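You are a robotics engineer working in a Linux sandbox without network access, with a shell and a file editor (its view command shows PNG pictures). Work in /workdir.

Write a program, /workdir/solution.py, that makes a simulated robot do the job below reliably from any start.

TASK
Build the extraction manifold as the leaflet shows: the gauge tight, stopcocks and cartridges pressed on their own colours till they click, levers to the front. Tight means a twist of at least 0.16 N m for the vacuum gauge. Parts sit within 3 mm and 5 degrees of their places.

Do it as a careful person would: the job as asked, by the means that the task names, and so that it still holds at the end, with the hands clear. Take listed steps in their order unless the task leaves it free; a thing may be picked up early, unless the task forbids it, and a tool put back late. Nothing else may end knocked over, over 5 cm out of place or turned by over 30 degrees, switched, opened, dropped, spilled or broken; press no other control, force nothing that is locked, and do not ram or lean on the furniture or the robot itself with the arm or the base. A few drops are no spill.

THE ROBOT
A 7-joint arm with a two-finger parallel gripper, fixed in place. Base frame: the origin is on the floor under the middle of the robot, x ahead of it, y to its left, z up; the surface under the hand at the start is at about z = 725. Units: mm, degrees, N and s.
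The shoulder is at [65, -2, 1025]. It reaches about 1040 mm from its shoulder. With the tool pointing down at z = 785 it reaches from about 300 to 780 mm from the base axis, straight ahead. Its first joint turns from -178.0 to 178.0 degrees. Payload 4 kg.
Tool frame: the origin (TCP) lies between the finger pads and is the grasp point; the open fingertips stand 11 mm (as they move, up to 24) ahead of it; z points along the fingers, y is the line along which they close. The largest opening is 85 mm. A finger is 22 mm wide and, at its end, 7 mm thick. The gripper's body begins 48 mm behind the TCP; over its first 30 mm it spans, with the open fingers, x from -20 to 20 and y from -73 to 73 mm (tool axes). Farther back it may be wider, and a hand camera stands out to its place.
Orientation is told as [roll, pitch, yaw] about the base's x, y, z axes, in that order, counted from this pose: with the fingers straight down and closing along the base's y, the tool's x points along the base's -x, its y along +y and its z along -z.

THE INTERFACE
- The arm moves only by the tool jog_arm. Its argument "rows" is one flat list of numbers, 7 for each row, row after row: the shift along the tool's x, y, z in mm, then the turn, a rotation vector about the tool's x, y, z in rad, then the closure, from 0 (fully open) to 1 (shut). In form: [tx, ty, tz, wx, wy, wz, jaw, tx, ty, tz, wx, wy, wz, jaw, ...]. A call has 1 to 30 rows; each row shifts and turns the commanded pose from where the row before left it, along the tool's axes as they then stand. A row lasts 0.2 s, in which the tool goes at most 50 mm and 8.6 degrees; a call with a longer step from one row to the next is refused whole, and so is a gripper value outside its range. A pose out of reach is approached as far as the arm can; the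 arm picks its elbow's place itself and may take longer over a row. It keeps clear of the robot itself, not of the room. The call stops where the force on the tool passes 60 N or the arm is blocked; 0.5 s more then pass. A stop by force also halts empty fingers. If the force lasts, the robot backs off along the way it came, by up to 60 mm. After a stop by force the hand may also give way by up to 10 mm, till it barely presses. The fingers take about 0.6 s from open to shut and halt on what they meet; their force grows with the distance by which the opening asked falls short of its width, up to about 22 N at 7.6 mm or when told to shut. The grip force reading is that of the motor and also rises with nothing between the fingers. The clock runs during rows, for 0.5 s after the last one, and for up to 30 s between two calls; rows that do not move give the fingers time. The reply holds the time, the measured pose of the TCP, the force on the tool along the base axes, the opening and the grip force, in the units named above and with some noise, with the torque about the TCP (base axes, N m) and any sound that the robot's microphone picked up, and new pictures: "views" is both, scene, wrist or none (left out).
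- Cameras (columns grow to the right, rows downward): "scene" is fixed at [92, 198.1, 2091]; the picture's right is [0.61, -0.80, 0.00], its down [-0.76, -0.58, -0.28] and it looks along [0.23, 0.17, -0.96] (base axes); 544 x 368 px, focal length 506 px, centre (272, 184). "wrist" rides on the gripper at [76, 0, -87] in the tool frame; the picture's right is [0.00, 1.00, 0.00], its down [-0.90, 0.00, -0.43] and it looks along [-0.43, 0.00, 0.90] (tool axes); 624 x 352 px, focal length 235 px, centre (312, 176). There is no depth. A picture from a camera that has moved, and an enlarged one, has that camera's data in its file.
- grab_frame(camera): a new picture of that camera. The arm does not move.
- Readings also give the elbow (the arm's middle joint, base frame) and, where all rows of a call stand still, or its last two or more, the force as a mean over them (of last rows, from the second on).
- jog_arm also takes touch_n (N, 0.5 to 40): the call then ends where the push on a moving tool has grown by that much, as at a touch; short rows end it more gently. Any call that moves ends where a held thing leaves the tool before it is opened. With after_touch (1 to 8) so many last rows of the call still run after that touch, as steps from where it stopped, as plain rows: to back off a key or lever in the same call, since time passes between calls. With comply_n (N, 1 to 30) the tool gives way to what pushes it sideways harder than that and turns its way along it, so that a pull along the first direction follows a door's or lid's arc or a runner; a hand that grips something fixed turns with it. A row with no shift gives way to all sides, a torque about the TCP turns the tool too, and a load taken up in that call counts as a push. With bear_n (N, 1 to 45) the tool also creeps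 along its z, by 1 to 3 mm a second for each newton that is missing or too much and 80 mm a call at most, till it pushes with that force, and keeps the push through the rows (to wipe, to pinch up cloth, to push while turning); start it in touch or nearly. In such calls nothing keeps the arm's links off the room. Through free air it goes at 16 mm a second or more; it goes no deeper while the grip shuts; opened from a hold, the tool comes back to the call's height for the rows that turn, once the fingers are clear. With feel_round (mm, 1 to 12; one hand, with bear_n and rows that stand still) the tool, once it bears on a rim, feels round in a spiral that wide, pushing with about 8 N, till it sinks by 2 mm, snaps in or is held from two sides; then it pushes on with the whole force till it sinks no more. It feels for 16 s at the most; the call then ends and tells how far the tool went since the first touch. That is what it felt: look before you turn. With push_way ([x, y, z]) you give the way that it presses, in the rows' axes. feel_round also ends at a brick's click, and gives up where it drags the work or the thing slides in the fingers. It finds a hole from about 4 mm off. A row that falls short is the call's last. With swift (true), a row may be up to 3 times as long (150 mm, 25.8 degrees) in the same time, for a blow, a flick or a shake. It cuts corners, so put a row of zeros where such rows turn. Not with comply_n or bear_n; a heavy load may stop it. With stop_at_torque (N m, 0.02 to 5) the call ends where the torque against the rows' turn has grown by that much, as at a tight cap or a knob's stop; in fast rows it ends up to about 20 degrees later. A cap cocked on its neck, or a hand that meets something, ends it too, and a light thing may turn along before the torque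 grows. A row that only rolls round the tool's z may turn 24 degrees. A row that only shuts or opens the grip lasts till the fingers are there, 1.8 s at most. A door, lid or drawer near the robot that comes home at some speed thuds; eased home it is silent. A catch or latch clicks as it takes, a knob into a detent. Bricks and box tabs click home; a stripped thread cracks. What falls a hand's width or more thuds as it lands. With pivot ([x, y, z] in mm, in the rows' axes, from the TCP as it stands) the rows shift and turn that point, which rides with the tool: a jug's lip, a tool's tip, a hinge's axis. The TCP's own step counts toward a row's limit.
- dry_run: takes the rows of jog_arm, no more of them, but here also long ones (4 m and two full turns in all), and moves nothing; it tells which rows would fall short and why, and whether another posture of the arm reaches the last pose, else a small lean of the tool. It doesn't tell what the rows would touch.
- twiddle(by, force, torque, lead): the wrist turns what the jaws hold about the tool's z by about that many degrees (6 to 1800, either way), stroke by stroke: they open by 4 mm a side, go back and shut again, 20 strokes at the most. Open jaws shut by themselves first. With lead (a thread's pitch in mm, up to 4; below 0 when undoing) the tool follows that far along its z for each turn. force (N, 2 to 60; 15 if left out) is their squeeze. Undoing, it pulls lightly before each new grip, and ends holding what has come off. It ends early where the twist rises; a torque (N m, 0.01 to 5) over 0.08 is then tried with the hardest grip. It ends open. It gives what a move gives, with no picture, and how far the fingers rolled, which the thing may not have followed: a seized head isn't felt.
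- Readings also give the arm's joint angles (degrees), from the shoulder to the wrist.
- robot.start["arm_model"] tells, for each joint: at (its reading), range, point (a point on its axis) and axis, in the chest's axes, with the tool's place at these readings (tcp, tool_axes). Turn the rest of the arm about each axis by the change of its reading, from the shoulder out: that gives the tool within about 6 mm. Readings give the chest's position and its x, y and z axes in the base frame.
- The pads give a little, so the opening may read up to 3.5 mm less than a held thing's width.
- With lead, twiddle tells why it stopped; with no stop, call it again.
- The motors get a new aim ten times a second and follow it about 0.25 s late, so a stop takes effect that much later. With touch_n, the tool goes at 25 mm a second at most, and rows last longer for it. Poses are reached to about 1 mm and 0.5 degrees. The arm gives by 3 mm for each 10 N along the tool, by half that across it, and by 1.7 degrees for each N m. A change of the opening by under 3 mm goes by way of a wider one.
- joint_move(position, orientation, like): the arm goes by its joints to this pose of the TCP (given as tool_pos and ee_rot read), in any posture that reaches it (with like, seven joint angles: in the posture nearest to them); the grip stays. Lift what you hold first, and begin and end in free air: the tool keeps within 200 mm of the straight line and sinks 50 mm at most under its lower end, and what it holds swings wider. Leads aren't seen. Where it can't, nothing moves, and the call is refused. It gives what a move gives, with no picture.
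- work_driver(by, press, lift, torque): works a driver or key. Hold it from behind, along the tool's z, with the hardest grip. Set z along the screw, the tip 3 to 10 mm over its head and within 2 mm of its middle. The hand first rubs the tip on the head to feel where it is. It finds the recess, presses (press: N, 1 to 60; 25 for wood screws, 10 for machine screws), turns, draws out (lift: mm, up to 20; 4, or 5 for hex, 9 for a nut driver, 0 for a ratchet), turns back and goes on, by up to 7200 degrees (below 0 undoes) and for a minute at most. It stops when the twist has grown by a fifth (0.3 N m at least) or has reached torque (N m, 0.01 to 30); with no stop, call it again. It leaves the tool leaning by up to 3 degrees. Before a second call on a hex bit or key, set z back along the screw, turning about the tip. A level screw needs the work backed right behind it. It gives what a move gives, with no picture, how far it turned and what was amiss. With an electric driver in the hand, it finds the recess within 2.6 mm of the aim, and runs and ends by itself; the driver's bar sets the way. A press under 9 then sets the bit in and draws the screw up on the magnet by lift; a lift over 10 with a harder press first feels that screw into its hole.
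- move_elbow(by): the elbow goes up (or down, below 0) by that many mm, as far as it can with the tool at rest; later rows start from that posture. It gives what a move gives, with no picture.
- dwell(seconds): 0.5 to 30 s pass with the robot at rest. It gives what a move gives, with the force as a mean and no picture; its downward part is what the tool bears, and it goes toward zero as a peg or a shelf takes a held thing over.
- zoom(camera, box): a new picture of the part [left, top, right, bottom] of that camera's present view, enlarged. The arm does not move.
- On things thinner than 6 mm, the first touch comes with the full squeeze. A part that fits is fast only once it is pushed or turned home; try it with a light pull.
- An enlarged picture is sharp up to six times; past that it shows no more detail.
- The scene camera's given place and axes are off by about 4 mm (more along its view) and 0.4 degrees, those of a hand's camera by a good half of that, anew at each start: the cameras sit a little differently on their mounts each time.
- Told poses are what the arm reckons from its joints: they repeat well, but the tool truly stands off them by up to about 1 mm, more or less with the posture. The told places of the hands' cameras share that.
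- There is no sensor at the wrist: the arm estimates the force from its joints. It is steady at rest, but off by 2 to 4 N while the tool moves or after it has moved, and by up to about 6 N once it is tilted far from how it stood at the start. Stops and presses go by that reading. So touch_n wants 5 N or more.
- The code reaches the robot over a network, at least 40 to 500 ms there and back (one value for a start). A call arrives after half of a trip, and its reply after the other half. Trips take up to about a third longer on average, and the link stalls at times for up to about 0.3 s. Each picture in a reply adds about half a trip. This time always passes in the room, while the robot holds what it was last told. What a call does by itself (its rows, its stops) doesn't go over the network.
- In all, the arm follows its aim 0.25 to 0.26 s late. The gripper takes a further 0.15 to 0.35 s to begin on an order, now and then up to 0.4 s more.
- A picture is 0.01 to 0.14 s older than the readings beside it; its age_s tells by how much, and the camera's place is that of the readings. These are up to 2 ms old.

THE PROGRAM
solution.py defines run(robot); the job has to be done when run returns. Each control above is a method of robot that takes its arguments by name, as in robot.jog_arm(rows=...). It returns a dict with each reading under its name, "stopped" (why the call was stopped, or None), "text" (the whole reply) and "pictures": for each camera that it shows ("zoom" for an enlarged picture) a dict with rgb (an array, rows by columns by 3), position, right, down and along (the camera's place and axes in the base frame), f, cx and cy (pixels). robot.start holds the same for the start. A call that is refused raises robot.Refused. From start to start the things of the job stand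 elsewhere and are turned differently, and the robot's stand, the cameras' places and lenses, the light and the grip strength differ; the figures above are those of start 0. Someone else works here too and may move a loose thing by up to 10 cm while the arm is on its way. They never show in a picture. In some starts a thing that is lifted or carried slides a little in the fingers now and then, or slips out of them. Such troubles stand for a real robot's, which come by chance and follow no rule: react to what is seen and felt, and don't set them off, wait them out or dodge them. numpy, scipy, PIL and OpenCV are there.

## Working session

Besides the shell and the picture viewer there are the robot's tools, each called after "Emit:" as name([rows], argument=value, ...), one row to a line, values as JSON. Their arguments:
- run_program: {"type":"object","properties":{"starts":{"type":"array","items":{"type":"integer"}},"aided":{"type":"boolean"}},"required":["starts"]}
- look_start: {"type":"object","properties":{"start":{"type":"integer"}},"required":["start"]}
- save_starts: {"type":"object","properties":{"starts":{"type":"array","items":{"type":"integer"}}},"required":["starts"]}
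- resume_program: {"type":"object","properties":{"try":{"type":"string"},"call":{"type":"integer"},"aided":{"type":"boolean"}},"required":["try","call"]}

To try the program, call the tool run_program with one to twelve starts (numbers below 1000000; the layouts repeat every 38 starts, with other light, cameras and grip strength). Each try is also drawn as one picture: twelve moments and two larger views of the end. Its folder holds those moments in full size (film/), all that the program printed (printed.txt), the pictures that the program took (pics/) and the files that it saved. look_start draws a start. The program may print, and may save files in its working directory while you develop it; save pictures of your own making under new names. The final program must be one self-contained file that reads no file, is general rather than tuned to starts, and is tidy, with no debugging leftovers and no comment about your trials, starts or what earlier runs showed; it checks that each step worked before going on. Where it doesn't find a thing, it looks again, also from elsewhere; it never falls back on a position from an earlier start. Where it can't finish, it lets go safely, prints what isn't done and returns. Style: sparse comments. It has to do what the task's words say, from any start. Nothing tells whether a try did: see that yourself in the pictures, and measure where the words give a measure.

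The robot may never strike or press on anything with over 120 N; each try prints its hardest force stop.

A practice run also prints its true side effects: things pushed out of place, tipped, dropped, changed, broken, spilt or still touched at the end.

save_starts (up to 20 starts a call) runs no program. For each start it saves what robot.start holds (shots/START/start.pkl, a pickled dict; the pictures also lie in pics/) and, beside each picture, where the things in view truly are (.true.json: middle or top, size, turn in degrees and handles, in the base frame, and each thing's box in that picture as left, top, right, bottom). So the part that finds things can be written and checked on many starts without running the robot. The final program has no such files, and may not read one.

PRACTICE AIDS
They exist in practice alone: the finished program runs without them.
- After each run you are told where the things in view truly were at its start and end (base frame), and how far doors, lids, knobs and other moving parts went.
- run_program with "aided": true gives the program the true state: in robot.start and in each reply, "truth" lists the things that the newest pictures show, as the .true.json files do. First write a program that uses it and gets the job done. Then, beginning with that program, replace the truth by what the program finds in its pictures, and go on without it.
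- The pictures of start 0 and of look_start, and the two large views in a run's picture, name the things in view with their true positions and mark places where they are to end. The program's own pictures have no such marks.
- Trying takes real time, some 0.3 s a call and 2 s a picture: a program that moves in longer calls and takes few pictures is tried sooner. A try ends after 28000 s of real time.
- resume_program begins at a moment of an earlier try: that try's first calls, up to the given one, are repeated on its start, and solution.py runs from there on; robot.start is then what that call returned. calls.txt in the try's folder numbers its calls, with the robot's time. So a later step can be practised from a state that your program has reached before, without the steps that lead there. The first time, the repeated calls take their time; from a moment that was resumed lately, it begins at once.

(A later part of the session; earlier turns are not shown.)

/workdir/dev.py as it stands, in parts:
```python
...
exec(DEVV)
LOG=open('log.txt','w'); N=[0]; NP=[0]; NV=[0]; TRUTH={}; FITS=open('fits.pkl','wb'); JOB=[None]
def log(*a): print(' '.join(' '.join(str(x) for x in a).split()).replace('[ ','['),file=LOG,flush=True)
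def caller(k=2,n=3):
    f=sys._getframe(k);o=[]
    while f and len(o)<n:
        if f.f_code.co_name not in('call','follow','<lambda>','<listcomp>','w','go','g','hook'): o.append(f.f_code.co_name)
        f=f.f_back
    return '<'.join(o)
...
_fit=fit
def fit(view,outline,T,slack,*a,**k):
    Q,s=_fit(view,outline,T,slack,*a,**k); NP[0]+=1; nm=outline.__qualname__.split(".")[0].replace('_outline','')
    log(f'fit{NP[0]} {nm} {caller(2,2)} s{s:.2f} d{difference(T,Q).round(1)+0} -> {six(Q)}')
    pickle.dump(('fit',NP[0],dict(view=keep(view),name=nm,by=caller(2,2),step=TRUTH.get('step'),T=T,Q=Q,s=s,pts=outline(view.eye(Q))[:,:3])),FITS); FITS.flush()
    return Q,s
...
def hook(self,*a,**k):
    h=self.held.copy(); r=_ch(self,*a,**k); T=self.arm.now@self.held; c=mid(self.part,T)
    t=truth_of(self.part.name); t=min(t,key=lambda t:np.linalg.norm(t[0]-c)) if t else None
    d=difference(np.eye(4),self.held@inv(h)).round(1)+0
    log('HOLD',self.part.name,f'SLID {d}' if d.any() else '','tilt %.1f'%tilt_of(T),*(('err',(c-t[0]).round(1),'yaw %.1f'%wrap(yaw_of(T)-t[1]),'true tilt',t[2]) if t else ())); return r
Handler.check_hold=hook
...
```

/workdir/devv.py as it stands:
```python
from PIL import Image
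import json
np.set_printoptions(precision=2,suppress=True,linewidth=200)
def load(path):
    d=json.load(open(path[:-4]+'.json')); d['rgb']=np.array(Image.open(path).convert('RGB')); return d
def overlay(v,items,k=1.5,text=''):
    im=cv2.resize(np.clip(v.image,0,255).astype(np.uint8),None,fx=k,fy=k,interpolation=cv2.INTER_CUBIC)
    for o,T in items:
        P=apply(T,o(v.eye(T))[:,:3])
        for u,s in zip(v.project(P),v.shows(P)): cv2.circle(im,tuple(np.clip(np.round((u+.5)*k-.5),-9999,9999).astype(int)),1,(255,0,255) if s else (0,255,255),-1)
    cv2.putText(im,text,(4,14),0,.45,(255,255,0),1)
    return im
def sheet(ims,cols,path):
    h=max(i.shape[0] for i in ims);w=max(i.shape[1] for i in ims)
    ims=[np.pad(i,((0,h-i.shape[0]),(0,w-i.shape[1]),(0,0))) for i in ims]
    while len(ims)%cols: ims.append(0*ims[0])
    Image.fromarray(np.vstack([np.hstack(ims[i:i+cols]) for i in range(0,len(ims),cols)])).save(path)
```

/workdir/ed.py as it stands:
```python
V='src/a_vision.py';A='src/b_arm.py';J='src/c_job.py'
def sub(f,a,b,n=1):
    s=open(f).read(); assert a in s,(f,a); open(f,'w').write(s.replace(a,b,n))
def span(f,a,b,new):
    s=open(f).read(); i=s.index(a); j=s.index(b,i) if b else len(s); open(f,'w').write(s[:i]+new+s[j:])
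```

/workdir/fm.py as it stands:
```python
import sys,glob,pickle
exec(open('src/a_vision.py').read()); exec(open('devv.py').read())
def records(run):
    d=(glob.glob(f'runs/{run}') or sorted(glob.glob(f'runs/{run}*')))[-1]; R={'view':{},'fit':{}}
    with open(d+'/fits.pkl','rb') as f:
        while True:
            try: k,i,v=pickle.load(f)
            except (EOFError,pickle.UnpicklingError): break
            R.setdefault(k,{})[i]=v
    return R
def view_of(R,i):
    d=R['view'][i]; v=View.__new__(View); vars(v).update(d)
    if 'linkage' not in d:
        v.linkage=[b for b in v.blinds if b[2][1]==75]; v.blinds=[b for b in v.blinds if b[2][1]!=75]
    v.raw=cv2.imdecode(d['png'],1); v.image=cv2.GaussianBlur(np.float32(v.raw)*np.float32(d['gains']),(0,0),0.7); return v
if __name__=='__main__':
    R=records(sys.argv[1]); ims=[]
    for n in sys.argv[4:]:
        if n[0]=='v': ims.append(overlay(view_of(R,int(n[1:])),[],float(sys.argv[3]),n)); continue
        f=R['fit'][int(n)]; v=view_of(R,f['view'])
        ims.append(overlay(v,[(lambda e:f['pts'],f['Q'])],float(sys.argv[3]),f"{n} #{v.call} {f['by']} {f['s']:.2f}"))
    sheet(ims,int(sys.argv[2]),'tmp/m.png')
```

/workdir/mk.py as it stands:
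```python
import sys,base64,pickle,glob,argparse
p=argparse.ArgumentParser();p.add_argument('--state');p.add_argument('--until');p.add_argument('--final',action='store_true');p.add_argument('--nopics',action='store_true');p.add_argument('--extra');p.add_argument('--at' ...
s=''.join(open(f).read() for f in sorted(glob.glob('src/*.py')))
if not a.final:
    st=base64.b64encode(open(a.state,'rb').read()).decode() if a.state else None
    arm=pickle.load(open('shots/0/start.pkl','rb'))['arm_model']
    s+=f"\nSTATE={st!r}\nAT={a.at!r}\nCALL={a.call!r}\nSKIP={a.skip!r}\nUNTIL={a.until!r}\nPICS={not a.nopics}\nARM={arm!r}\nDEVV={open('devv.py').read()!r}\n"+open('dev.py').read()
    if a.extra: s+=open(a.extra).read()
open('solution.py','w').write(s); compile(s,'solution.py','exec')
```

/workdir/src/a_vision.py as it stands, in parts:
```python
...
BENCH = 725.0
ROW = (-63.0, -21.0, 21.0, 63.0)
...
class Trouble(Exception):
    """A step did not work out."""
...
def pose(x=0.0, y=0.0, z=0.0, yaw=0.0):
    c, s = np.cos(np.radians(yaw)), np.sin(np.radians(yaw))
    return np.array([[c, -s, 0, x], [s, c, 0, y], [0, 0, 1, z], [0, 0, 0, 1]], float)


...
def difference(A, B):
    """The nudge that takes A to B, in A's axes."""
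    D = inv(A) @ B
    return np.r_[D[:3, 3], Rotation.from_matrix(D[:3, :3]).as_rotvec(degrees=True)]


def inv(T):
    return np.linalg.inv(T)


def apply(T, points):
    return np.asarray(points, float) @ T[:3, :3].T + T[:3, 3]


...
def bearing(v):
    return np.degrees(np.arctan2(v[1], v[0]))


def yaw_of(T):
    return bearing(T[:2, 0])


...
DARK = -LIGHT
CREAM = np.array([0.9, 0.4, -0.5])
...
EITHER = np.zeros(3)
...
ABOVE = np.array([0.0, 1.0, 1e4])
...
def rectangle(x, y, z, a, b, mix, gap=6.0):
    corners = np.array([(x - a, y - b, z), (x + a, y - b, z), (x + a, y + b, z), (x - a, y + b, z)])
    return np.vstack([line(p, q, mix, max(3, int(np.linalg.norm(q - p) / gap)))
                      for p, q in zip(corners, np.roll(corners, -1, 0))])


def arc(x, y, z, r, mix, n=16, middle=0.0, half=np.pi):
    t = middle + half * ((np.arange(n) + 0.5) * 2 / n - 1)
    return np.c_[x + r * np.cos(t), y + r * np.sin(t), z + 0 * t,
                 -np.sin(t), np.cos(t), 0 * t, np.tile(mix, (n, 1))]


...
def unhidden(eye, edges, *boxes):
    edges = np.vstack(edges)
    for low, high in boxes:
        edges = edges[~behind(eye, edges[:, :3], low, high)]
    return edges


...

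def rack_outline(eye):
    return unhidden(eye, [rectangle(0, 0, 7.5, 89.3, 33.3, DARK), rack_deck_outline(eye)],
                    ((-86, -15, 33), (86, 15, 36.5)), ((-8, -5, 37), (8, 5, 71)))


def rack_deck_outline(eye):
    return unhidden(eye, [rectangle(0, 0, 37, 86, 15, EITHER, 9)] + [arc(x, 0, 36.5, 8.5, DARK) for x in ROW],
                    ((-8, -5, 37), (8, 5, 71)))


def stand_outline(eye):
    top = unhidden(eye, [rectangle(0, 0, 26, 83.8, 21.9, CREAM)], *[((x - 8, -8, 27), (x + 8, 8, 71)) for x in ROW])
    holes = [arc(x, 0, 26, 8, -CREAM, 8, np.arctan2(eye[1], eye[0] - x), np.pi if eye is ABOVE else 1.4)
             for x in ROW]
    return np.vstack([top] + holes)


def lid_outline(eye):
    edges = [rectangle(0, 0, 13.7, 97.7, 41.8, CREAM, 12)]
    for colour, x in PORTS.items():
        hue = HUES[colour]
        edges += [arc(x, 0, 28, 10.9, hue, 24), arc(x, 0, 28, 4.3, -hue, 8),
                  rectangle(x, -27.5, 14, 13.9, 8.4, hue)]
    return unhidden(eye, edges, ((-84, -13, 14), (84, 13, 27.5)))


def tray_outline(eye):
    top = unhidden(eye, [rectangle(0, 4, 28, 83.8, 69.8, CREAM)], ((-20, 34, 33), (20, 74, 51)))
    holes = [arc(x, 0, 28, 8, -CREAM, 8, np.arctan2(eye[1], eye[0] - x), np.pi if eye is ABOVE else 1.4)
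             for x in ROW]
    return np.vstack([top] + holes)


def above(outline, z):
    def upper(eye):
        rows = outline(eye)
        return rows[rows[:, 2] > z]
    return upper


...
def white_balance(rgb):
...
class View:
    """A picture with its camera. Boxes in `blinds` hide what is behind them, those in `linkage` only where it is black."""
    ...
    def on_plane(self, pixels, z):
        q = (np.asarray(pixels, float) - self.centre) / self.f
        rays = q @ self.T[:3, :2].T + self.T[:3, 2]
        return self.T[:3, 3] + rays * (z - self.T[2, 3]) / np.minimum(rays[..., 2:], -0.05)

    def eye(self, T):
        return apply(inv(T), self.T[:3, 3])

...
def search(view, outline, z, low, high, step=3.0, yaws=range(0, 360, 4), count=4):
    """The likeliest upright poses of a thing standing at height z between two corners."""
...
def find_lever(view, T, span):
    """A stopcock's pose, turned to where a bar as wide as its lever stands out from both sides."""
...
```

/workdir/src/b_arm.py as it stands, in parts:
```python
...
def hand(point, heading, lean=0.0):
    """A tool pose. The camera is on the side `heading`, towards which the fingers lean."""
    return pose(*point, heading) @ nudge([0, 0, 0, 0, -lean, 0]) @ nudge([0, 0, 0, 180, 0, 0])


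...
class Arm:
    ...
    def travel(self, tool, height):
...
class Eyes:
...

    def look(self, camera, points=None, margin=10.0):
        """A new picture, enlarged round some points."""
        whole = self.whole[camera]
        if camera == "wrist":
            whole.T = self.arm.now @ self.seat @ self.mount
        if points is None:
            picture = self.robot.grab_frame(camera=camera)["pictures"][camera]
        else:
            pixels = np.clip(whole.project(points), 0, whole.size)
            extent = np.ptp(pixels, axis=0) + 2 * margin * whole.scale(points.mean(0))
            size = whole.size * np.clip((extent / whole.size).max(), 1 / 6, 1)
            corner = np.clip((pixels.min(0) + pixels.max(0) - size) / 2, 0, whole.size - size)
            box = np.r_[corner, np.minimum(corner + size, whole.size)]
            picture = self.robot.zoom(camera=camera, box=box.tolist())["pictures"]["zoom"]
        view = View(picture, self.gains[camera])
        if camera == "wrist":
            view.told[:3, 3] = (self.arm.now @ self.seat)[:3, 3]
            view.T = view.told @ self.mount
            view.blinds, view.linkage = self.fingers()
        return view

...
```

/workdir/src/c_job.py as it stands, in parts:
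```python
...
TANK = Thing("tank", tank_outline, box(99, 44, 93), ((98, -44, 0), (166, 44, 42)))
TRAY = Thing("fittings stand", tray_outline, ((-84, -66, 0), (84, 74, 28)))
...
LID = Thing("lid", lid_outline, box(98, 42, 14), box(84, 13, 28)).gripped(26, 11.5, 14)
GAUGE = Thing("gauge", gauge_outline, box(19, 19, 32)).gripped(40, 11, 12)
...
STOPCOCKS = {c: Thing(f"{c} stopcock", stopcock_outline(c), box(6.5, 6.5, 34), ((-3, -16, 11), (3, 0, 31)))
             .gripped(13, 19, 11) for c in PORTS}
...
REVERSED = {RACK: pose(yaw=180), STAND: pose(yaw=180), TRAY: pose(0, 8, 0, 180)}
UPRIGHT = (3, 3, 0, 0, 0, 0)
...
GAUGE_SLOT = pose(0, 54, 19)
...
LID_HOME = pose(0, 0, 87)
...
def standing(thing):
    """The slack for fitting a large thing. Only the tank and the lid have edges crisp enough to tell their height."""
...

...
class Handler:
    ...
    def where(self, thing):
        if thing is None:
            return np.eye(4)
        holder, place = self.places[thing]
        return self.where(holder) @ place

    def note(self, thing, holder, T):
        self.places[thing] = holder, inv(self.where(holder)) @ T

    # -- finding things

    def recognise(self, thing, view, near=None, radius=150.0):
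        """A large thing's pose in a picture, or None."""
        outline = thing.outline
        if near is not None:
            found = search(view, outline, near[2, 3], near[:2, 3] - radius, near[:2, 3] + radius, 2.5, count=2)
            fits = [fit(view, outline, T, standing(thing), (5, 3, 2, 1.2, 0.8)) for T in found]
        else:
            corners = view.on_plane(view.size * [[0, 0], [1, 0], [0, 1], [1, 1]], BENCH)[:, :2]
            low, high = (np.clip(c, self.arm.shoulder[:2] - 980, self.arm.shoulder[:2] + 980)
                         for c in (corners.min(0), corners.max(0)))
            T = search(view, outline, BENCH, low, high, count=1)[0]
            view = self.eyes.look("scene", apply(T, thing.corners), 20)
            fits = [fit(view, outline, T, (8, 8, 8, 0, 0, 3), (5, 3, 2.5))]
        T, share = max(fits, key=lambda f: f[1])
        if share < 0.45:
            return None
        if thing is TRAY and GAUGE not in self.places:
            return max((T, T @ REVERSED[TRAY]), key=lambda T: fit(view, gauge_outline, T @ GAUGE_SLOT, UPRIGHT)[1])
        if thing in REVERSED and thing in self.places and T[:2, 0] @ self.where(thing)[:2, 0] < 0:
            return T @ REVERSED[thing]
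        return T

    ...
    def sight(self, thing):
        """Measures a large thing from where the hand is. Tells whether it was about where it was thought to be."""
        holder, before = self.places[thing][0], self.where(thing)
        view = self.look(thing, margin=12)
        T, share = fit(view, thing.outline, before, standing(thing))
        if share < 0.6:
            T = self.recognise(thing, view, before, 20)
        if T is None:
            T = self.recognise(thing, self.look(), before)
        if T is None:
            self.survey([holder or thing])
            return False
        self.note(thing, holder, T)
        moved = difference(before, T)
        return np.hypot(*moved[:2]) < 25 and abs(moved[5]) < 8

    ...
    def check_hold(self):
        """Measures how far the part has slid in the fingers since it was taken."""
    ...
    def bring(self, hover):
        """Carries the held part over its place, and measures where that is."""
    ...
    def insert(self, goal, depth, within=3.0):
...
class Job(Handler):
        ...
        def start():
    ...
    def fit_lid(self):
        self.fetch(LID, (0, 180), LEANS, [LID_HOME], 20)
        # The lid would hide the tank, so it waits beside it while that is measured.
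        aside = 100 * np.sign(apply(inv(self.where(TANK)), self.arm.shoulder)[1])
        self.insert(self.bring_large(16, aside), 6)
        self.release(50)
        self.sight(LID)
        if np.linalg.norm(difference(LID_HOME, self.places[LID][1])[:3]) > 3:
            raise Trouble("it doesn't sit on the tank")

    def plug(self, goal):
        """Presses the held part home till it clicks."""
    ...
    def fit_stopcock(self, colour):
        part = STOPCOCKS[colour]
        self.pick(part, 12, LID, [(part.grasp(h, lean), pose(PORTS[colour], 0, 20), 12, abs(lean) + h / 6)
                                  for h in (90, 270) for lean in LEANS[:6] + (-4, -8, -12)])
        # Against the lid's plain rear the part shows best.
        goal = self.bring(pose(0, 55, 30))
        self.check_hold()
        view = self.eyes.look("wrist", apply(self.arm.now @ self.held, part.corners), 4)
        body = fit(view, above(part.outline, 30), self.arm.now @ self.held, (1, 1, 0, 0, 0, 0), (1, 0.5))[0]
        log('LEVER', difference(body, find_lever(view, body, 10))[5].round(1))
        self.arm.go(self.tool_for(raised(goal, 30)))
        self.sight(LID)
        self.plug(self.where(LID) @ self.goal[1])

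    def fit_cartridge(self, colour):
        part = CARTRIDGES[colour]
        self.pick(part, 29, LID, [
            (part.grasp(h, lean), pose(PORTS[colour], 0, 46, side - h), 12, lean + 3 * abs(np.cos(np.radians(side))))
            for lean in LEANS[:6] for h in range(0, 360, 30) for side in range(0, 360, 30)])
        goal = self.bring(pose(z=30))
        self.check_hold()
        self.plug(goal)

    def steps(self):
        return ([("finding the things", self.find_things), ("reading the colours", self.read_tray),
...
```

```bash
cd /workdir && python3 - <<'E'
from ed import *
span(V,"def stand_outline(eye):","def lid_outline",'''def row_of_holes(eye, z, r):
    return np.vstack([arc(x, 0, z, r, DARK, 8, np.arctan2(eye[1], eye[0] - x), np.pi if eye is ABOVE else 1.4)
                      for x in ROW])


def stand_outline(eye):
    top = unhidden(eye, [rectangle(0, 0, 26, 83.8, 21.9, CREAM, 4)], *[((x - 8, -8, 27), (x + 8, 8, 71)) for x in ROW])
    return np.vstack([top, row_of_holes(eye, 26, 8.8)])


''')
span(V,"def tray_outline(eye):","def above(",'''def tray_outline(eye):
    top = unhidden(eye, [rectangle(0, 4, 28, 83.8, 69.8, CREAM)], ((-20, 34, 33), (20, 74, 51)))
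    return np.vstack([top, row_of_holes(eye, 28, 9)])


''')
E
cat > tmp/t4.py <<'E'
import sys; sys.path.insert(0,'.')
from fm import *
from multiprocessing import Pool
cv2.setNumThreads(1)
def one(n):
    S=pickle.load(open(f'shots/{n}/start.pkl','rb')); p=S['pictures']['scene']; v=View(p,white_balance(p['rgb']))
    tr=json.load(open(glob.glob(f'shots/{n}/pics/*scene.true.json')[0])); tr=tr if isinstance(tr,list) else tr['things']
    c=v.on_plane(v.size*[[0,0],[1,0],[0,1],[1,1]],BENCH)[:,:2]; lo,hi=(np.clip(x,-915,1045) for x in (c.min(0),c.max(0)))
    out=[]
    for nm,o in (('tank',tank_outline),('fittings stand',tray_outline),('rack',rack_outline),('tube stand',stand_outline),('lid',lid_outline)):
        T=search(v,o,BENCH,lo,hi,count=1)[0]; t=[t for t in tr if t['name'].endswith(nm)]
        out.append(f"{nm[:4]} {np.hypot(*(T[:2,3]-t[0]['centre'][:2])):.0f}" if t else nm[:4]+' -')
    return n,out
for r in Pool(4).map(one,range(20)): print(*r)
E
nproc; python3 tmp/t4.py; python3 -c "
import json,glob
t=json.load(open(glob.glob('/workdir/shots/1/pics/*scene.true.json')[0]))
t=t if isinstance(t,list) else t['things']
print([x['name'] for x in t]); print(t[0])"
```

```text
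2
0 ['tank 30', 'fitt -', 'rack 3', 'tube -', 'lid 6']
1 ['tank 36', 'fitt -', 'rack 3', 'tube -', 'lid 6']
2 ['tank 36', 'fitt -', 'rack 10', 'tube -', 'lid 9']
3 ['tank 41', 'fitt -', 'rack 4', 'tube -', 'lid 5']
4 ['tank 29', 'fitt -', 'rack 21', 'tube -', 'lid 20']
5 ['tank 27', 'fitt -', 'rack 3', 'tube -', 'lid 6']
6 ['tank 26', 'fitt -', 'rack 7', 'tube -', 'lid 6']
7 ['tank 31', 'fitt -', 'rack 9', 'tube -', 'lid 11']
8 ['tank 34', 'fitt -', 'rack 3', 'tube -', 'lid 2']
9 ['tank 33', 'fitt -', 'rack 5', 'tube -', 'lid 1']
10 ['tank 39', 'fitt -', 'rack 9', 'tube -', 'lid 8']
11 ['tank 27', 'fitt -', 'rack 6', 'tube -', 'lid 7']
12 ['tank 39', 'fitt -', 'rack 8', 'tube -', 'lid 11']
13 ['tank 40', 'fitt -', 'rack 7', 'tube -', 'lid 7']
14 ['tank 38', 'fitt -', 'rack 521', 'tube -', 'lid 6']
15 ['tank 36', 'fitt -', 'rack 7', 'tube -', 'lid 8']
16 ['tank 41', 'fitt -', 'rack 11', 'tube -', 'lid 9']
17 ['tank 41', 'fitt -', 'rack 8', 'tube -', 'lid 7']
18 ['tank 36', 'fitt -', 'rack 3', 'tube -', 'lid 4']
19 ['tank 37', 'fitt -', 'rack 45', 'tube -', 'lid 9']
['vacuum tank', 'grey tube rack', 'collection tube', 'collection tube', 'collection tube', 'collection tube', 'manifold lid', 'red stopcock', 'red cartridge', 'yellow stopcock', 'yellow cartridge', 'green stopcock', 'green cartridge', 'blue stopcock', 'blue cartridge', 'vacuum gauge']
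{'name': 'vacuum tank', 'centre': [318.0, 547.0, 771.0], 'size': [266.0, 88.0, 93.0], 'yaw': 134.0, 'tilt': 0, 'foot_top_z': [725.0, 818.0], 'box': [181, 96, 283, 185]}
```

```bash
cd /workdir && ls runs/015_start1 runs/015_start1/film | head -60; cat mont.py; grep -E "fit|#" runs/015_start19/log.txt | sed -n '/fit31 /,/fit41 /p' | cut -c1-150
```

```text
runs/015_start1:
calls.txt
film
film.png
fits.pkl
log.txt
pics
printed.txt
solution.py
state_0.pkl
state_122.pkl
state_145.pkl
state_15.pkl
state_166.pkl
state_18.pkl
state_189.pkl
state_210.pkl
state_237.pkl
state_241.pkl
state_36.pkl
state_75.pkl
state_98.pkl

runs/015_start1/film:
00_0s.png
01_20s.png
02_44s.png
03_74s.png
04_105s.png
05_140s.png
06_175s.png
07_219s.png
08_273s.png
09_344s.png
10_402s.png
11_440s.png
import sys
from PIL import Image, ImageDraw
def mont(files,out,cols=2,scale=1.0):
    ims=[Image.open(f).convert('RGB') for f in files]
    ims=[i.resize((int(i.width*scale),int(i.height*scale)),Image.LANCZOS) for i in ims]
    w=max(i.width for i in ims);h=max(i.height for i in ims)
    rows=(len(ims)+cols-1)//cols
    M=Image.new('RGB',(w*cols,h*rows))
    for k,i in enumerate(ims):
        M.paste(i,(k%cols*w,k//cols*h))
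        ImageDraw.Draw(M).text((k%cols*w+2,k//cols*h+h-14),'/'.join(files[k].split('/')[-3:]).replace('/pics',''),fill=(255,255,0))
    M.save(out)
if __name__=='__main__':
    mont(sys.argv[4:],sys.argv[1],int(sys.argv[2]),float(sys.argv[3]))
fit31 rack sight<pick s0.15 d[0.7 -2.7 0. 0. 0. 0.9] -> [63.3 603.9 725. 139.3 0. ]
fit32 rack recognise<sight s0.43 d[0.6 -1.3 0. 0. 0. -0.8] -> [59.2 607.7 725. -40.8 0. ]
fit33 rack recognise<sight s0.14 d[0.3 2.1 0. 0. 0. 0.1] -> [55.5 612.6 725. 140.1 0. ]
fit34 rack recognise<sight s0.72 d[-1. 0.7 0. 0. 0. -0.9] -> [27.4 635.4 725. 139.1 0. ]
fit35 rack recognise<sight s0.72 d[4.1 -1.6 0. 0. 0. -0.9] -> [27.4 635.4 725. 139.1 0. ]
#84 173.6 6 travel<travel [27.5,636.6,850.8] [-0.1,0.0,-131.4] F[-0.7,-1.8,1.6] M0.14 w30.3 j25,57,-32
fit36 rack sight<pick s0.75 d[0.1 0.3 0. 0. 0. 0.1] -> [27.2 635.3 725. 139.2 0. ]
#86 175.0 2 pick<fetch [27.2,635.9,826.7] [-0.1,0.0,-130.9] F[-0.5,-2.6,-0.7] M0.0 w30.3 j25,58,-32
#87 176.5 4 align<pick [27.2,635.7,824.1] [-0.1,0.0,-130.9] F[1.4,-1.8,0.3] M0.22 w30.3 j25,58,-31
#88 179.3 11 pick<fetch touch=9 [26.8,635.7,799.0] [-0.1,0.0,-130.9] F[0.5,-2.5,-2.0] M0.15 w30.3 j24,60,-31
#89 181.0 2 grip<pick [26.9,635.8,799.3] [-0.1,0.1,-130.9] F[1.1,-2.2,-1.4] M0.04 w15.9 j24,60,-31
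fit37 rack pick<fetch s0.38 d[0.4 0.5 0. 0. 0. -0.1] -> [26.1 635.5 725. 139.1 0. ]
fit38 carried pick<fetch s0.59 d[-1.2 0.3 -0.7 0. 2.8 0. ] -> [26.3 634.7 800. 49.1 177.1]
#91 182.6 3 pick<fetch [27.4,635.7,818.9] [-0.1,0.0,-130.9] F[2.3,-1.7,-1.7] M-0.04 w15.9 j24,59,-32
#92 186.5 16 travel<travel [382.8,534.4,929.2] [-0.3,0.0,-95.4] F[-0.3,-2.5,-1.9] M0.1 w15.9 j18,53,33
fit39 tank sight<bring s0.84 d[0.6 -0.3 0.4 0. 0. 0.1] -> [381. 533.8 725.5 175. 0. ]
#94 188.1 3 bring_large<fit_rack [381.1,535.2,912.8] [-0.3,0.0,-94.9] F[-2.0,-2.2,-2.2] M0.01 w15.9 j18,55,34
fit40 carried check_hold<bring_large s0.55 d[0.1 0.2 0. 0. -0.2 0. ] -> [381.5 534.1 913.5 85.1 177.4]
#96 189.4 2 lower<insert [381.4,535.2,900.0] [-0.3,0.0,-94.9] F[1.6,-1.7,-1.8] M0.17 w15.9 j17,56,34
#97 191.1 5 align<lower [381.4,534.3,895.8] [-0.3,0.0,-94.9] F[0.8,-1.9,-2.3] M0.07 w15.9 j17,57,34
#98 192.6 4 align<lower [381.4,534.4,895.6] [0.2,0.0,-94.9] F[1.0,-3.1,-2.1] M0.07 w15.9 j18,57,34
#99 198.5 26 lower<insert touch=7 [382.0,535.1,812.3] [0.0,0.4,-94.9] F[1.7,-2.9,2.5] M0.15 w15.9 j17,63,36
#100 200.4 2 grip<release [381.9,535.1,812.3] [0.0,0.4,-94.9] F[0.3,-3.1,-0.3] M0.19 w30.3 j17,63,36
#101 201.8 4 release<fit_rack [382.1,534.9,835.6] [0.0,0.4,-94.9] F[2.0,-0.5,0.0] M0.01 w30.3 j17,62,35
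#102 203.3 4 release<fit_rack [381.6,534.5,875.9] [0.0,0.4,-94.9] F[-1.0,-0.7,-2.3] M0.15 w30.3 j17,59,34
fit41 rack_deck sight_deck<fit_rack s0.85 d[-0.8 -1.3 -0.2 0. 0. 0. ] -> [382. 535.1 738.3 175. 0. ]
```

```bash
cd /workdir && cat > tmp/t3.py <<'E'
import sys; sys.path.insert(0,'.')
from fm import *
D=[];E=[];ims=[]
for run in ('015_start0','015_start1','015_start11','015_start19','015_start2','015_start8'):
    R=records(run)
    for i,f in R['fit'].items():
        if 'sight' in f['by'] and f['name']=='rack' and f['s']>0.55: D.append((view_of(R,f['view']),f['Q']))
        if f['name']=='rack_deck': E.append((view_of(R,f['view']),f['Q']))
        if f['by']=='pick<fetch' and f['name']=='rack': ims.append(overlay(view_of(R,f['view']),[(rack_outline,f['Q'])],1.2,f"{run} {f['s']:.2f}"))
for r in (8.2,8.5,8.8,9.1,9.4,9.7):
  for mix in (DARK,EITHER):
    deck=lambda eye:unhidden(eye, [rectangle(0, 0, 37, 86, 15, EITHER, 9)] + [arc(x, 0, 37, r, mix) for x in ROW],((-8, -5, 37), (8, 5, 71)))
    o=lambda eye:unhidden(eye, [rectangle(0, 0, 7.5, 89.3, 33.3, DARK), deck(eye)],((-86, -15, 33), (86, 15, 36.5)), ((-8, -5, 37), (8, 5, 71)))
    print(r,mix[0],np.percentile([fit(v,o,T,(8,8,0,0,0,3))[1] for v,T in D],[0,20,50,90]),np.percentile([fit(v,deck,T,(1,1,1,0,0,.5),(2,1.2,.8))[1] for v,T in E],[0,20,50,90]))
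ims=[np.uint8(255*(i/255.)**.6) for i in ims]
sheet(ims[:4],2,'tmp/m.png')
E
python3 tmp/t3.py
```

```text
8.2 -0.3333333333333333 [0.44 0.47 0.53 0.67] [0.33 0.55 0.62 0.81]
8.2 0.0 [0.46 0.52 0.53 0.68] [0.51 0.64 0.71 0.86]
8.5 -0.3333333333333333 [0.53 0.53 0.63 0.75] [0.34 0.58 0.74 0.89]
8.5 0.0 [0.52 0.53 0.65 0.75] [0.57 0.72 0.75 0.89]
8.8 -0.3333333333333333 [0.49 0.54 0.56 0.82] [0.34 0.52 0.64 0.71]
8.8 0.0 [0.5  0.54 0.55 0.82] [0.46 0.57 0.67 0.8 ]
9.1 -0.3333333333333333 [0.44 0.47 0.48 0.75] [0.31 0.53 0.59 0.74]
9.1 0.0 [0.47 0.47 0.48 0.76] [0.36 0.54 0.64 0.76]
9.4 -0.3333333333333333 [0.41 0.46 0.48 0.75] [0.2  0.56 0.67 0.79]
9.4 0.0 [0.45 0.48 0.5  0.75] [0.2  0.56 0.66 0.77]
9.7 -0.3333333333333333 [0.43 0.52 0.56 0.66] [0.2  0.41 0.58 0.76]
9.7 0.0 [0.47 0.54 0.58 0.68] [0.24 0.41 0.59 0.74]
```

View /workdir/tmp/m.png

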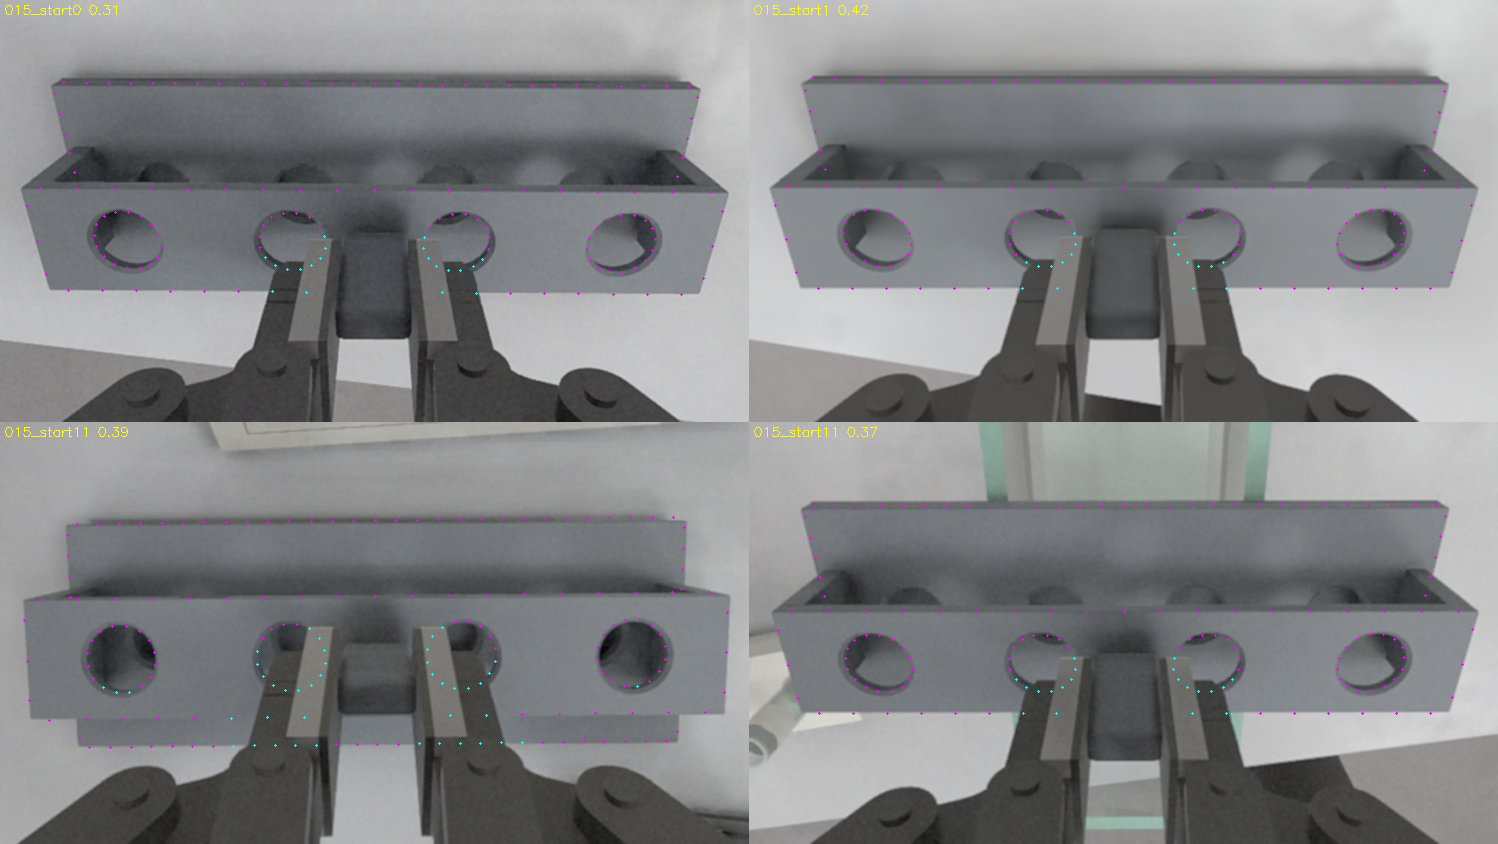

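```bash
cd /workdir && cat > tmp/t3.py <<'E'
import sys; sys.path.insert(0,'.')
from fm import *
D=[];E=[];ims=[]
for run in ('015_start0','015_start1','015_start11','015_start19','015_start2','015_start8'):
    R=records(run)
    for i,f in R['fit'].items():
        if f['name']=='rack' and ('sight' in f['by'] and f['s']>0.55 or f['by']=='pick<fetch'): D.append((view_of(R,f['view']),f['Q']))
        if f['name']=='rack_deck': E.append((view_of(R,f['view']),f['Q']))
def mk(p):
    z,a,b,r,zb,ab,bb=p
    deck=lambda eye:unhidden(eye, [rectangle(0, 0, z, a, b, EITHER, 6)] + [arc(x, 0, z, r, EITHER) for x in ROW],((-8, -5, z), (8, 5, 71)))
    o=lambda eye:unhidden(eye, [rectangle(0, 0, zb, ab, bb, DARK), deck(eye)],((-86, -15, 9), (86, 15, z-.5)), ((-8, -5, z), (8, 5, 71)))
    return deck,o
def sc(p):
    o=mk(p)[1]; return np.array([fit(v,o,T,(2,2,0,0,0,2),(1.5,.6))[1] for v,T in D])
for p in ([38,86,15,9.4,8,89.3,33.3],[37.5,86,15,8.5,8,89.3,33.3]):
    p=np.array(p,float); best=sc(p).mean()
    for st in (.5,.25):
        for k in range(7):
            for s in (st,-st):
                while True:
                    q=p.copy(); q[k]+=s; m=sc(q).mean()
                    if m>best+.002: p,best=q,m
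                    else: break
    print(p,best,np.sort(sc(p)))
    print(np.sort([fit(v,mk(p)[0],T,(1,1,1,0,0,.5),(2,1.2,.8))[1] for v,T in E]))
E
time python3 tmp/t3.py
```

```text
[37.75 86.   14.75  9.4   8.25 89.3  33.3 ] 0.6927846589420592 [0.49 0.62 0.62 0.63 0.64 0.65 0.65 0.65 0.67 0.7  0.71 0.74 0.74 0.77 0.77 0.77 0.82 0.82]
[0.4  0.4  0.45 0.48 0.49 0.54 0.56 0.56 0.57 0.58 0.61 0.62 0.64 0.65 0.67 0.68 0.68 0.69 0.69 0.71 0.72 0.73 0.75 0.75 0.76 0.76 0.8  0.83 0.83 0.88]
[36.75 86.5  14.75  8.5   7.5  89.8  33.3 ] 0.6852282475316522 [0.48 0.51 0.58 0.61 0.64 0.64 0.67 0.68 0.68 0.72 0.72 0.75 0.76 0.76 0.76 0.78 0.8  0.8 ]
[0.58 0.59 0.61 0.66 0.68 0.71 0.74 0.74 0.75 0.76 0.78 0.79 0.79 0.79 0.81 0.81 0.83 0.83 0.84 0.85 0.85 0.86 0.87 0.87 0.88 0.88 0.89 0.9  0.94 0.96]
real	0m12.292s
user	0m12.315s
sys	0m0.144s
```

```bash
cd /workdir && sed -i 's/z,a,b,r,zb,ab,bb=p/z,a,b,r,zb,ab,bb,zh=p/; s/arc(x, 0, z, r, EITHER)/arc(x, 0, zh, r, EITHER)/; s/for p in (.*):/for p in ([38,86,15,8.4,8,89.3,33.3,37],[37.5,86,15,8.4,8,89.5,33.5,36.5]):/; s/range(7)/range(8)/' tmp/t3.py && python3 tmp/t3.py
```

```text
[37.5  86.   14.75  8.65  7.75 89.8  33.3  36.75] 0.7566136767560293 [0.51 0.68 0.69 0.73 0.73 0.73 0.74 0.74 0.75 0.75 0.77 0.79 0.8  0.81 0.83 0.83 0.85 0.85]
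[0.61 0.65 0.67 0.67 0.68 0.69 0.7  0.7  0.74 0.76 0.77 0.78 0.78 0.79 0.8  0.8  0.83 0.83 0.84 0.84 0.84 0.84 0.86 0.87 0.88 0.9  0.9  0.91 0.93 0.93]
[37.5  86.   14.75  8.65  8.   89.5  33.25 36.75] 0.7551732740675838 [0.5  0.67 0.69 0.73 0.73 0.73 0.75 0.75 0.76 0.76 0.78 0.79 0.8  0.8  0.81 0.84 0.85 0.85]
[0.61 0.65 0.67 0.67 0.68 0.69 0.7  0.7  0.74 0.76 0.77 0.78 0.78 0.79 0.8  0.8  0.83 0.83 0.84 0.84 0.84 0.84 0.86 0.87 0.88 0.9  0.9  0.91 0.93 0.93]
```

```bash
cd /workdir && python3 - <<'E'
from ed import *
span(V,"def rack_outline(eye):","def row_of_holes",'''def rack_outline(eye):
    return unhidden(eye, [rectangle(0, 0, 7.9, 89.6, 33.3, DARK), rack_deck_outline(eye)],
                    ((-86, -15, 9), (86, 15, 36.5)), ((-8, -5, 38), (8, 5, 71)))


def rack_deck_outline(eye):
    holes = [arc(x, 0, 36.75, 8.65, DARK if eye is ABOVE else EITHER) for x in ROW]
    return unhidden(eye, [rectangle(0, 0, 37.5, 86, 14.75, EITHER)] + holes, ((-8, -5, 38), (8, 5, 71)))


''')
span(J,"    def recognise(self","    def look(self",'''    def recognise(self, thing, view, near, radius, slack):
        """A large thing's likeliest pose near a place, and how well it matches."""
        found = search(view, thing.outline, near[2, 3], near[:2, 3] - radius, near[:2, 3] + radius, 2.5, count=3)
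        T, share = max((fit(view, thing.outline, T, slack, (5, 3, 2, 1.2, 0.8)) for T in found), key=lambda f: f[1])
        if thing is TRAY and GAUGE not in self.places:
            T = max((T, T @ REVERSED[TRAY]), key=lambda T: fit(view, gauge_outline, T @ GAUGE_SLOT, UPRIGHT)[1])
        elif thing in REVERSED and thing in self.places and T[:2, 0] @ self.where(thing)[:2, 0] < 0:
            T = T @ REVERSED[thing]
        return T, share

    def scene_views(self):
        """Pictures from the fixed camera, with the arm out of its way to one side after another."""
        scene = self.eyes.whole["scene"]
        middle = bearing(scene.on_plane(scene.centre, BENCH) - self.arm.shoulder)
        yield self.eyes.look("scene")
        for swing in (-55, 40, -85, 0):
            place = apply(pose(*self.arm.shoulder[:2], 0, middle + swing), (430, 0, BENCH + 320))
            self.travel(hand(place, middle + swing + np.clip(self.arm.joints[6], -120, 120)))
            yield self.eyes.look("scene")

    def survey(self, things):
        """Finds large things with the fixed camera."""
        missing, shoulder = list(things), self.arm.shoulder[:2]
        for view, enough in zip(self.scene_views(), (0.6, 0.55, 0.5, 0.45, 0.4)):
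            corners = view.on_plane(view.size * [[0, 0], [1, 0], [0, 1], [1, 1]], BENCH)[:, :2]
            low, high = (np.clip(c, shoulder - 980, shoulder + 980) for c in (corners.min(0), corners.max(0)))
            for thing in list(missing):
                z = self.where(thing)[2, 3] if thing in self.places else BENCH
                near = search(view, thing.outline, z, low, high, count=1)[0]
                closer = self.eyes.look("scene", apply(near, thing.corners), 45)
                T, share = self.recognise(thing, closer, near, 50, (8, 8, 8, 0, 0, 3))
                if share > enough:
                    self.seen_at(thing, pose(*T[:2, 3], z, yaw_of(T)))
                    missing.remove(thing)
            if not missing:
                return
        raise Trouble("not found: " + ", ".join(thing.name for thing in missing))

''')
sub(J,'''    # -- finding things
''','''    def seen_at(self, thing, T):
        """Notes a large thing's pose. Once the lid is on, the tank goes with it."""
        holder, place = self.places.get(thing, (None, None))
        if holder is TANK and place[2, 3] < TANK.height - 3:
            self.note(TANK, None, T @ inv(place))
        else:
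            self.note(thing, holder, T)

    # -- finding things
''')
span(J,"        holder, before = self.places[thing][0], self.where(thing)","        moved = difference(before, T)",'''        before, slack = self.where(thing), standing(thing)
        view = self.look(thing, margin=12)
        T, share = fit(view, thing.outline, before, slack)
        for radius in (20, 150):
            if share < 0.65:
                other = self.recognise(thing, view if radius < 100 else self.look(), before, radius, slack)
                if other[1] > share + 0.05:
                    T, share = other
        if share < 0.45:
            self.survey([thing])
            return False
        self.seen_at(thing, T)
''')
sub(J,'''        self.sight(LID)
        if np.linalg.norm(difference(LID_HOME, self.places[LID][1])[:3]) > 3:
            raise Trouble("it doesn't sit on the tank")
''','''        T, share = fit(self.look(LID), lid_outline, self.where(LID), (3, 3, 1.5, 0, 0, 1))
        if share < 0.45 or np.linalg.norm(difference(self.where(LID), T)[:3]) > 3:
            raise Trouble("it doesn't sit on the tank")
        self.note(LID, TANK, T)
''')
span(J,"        # Against the lid's plain rear","    def fit_cartridge",'''        goal = self.bring(pose(z=30))
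        self.check_hold()
        self.plug(goal)

''')
sub('dev.py',"    log('HOLD',self.part.name,","""    if self.part in STOPCOCKS.values():
        v=LASTV[0]; b=_fit(v,above(self.part.outline,30),T,(1,1,0,0,0,0),(1,.5))[0]; log('LEVER',difference(b,find_lever(v,b,10))[5].round(1))
    log('HOLD',self.part.name,""")
sub('dev.py',"    Q,s=_fit(view,outline,T,slack,*a,**k);","    Q,s=_fit(view,outline,T,slack,*a,**k); LASTV[0]=view;")
sub('dev.py',"JOB=[None]","JOB=[None]; LASTV=[None]")
E
python3 mk.py
```

```text
(no output)
```

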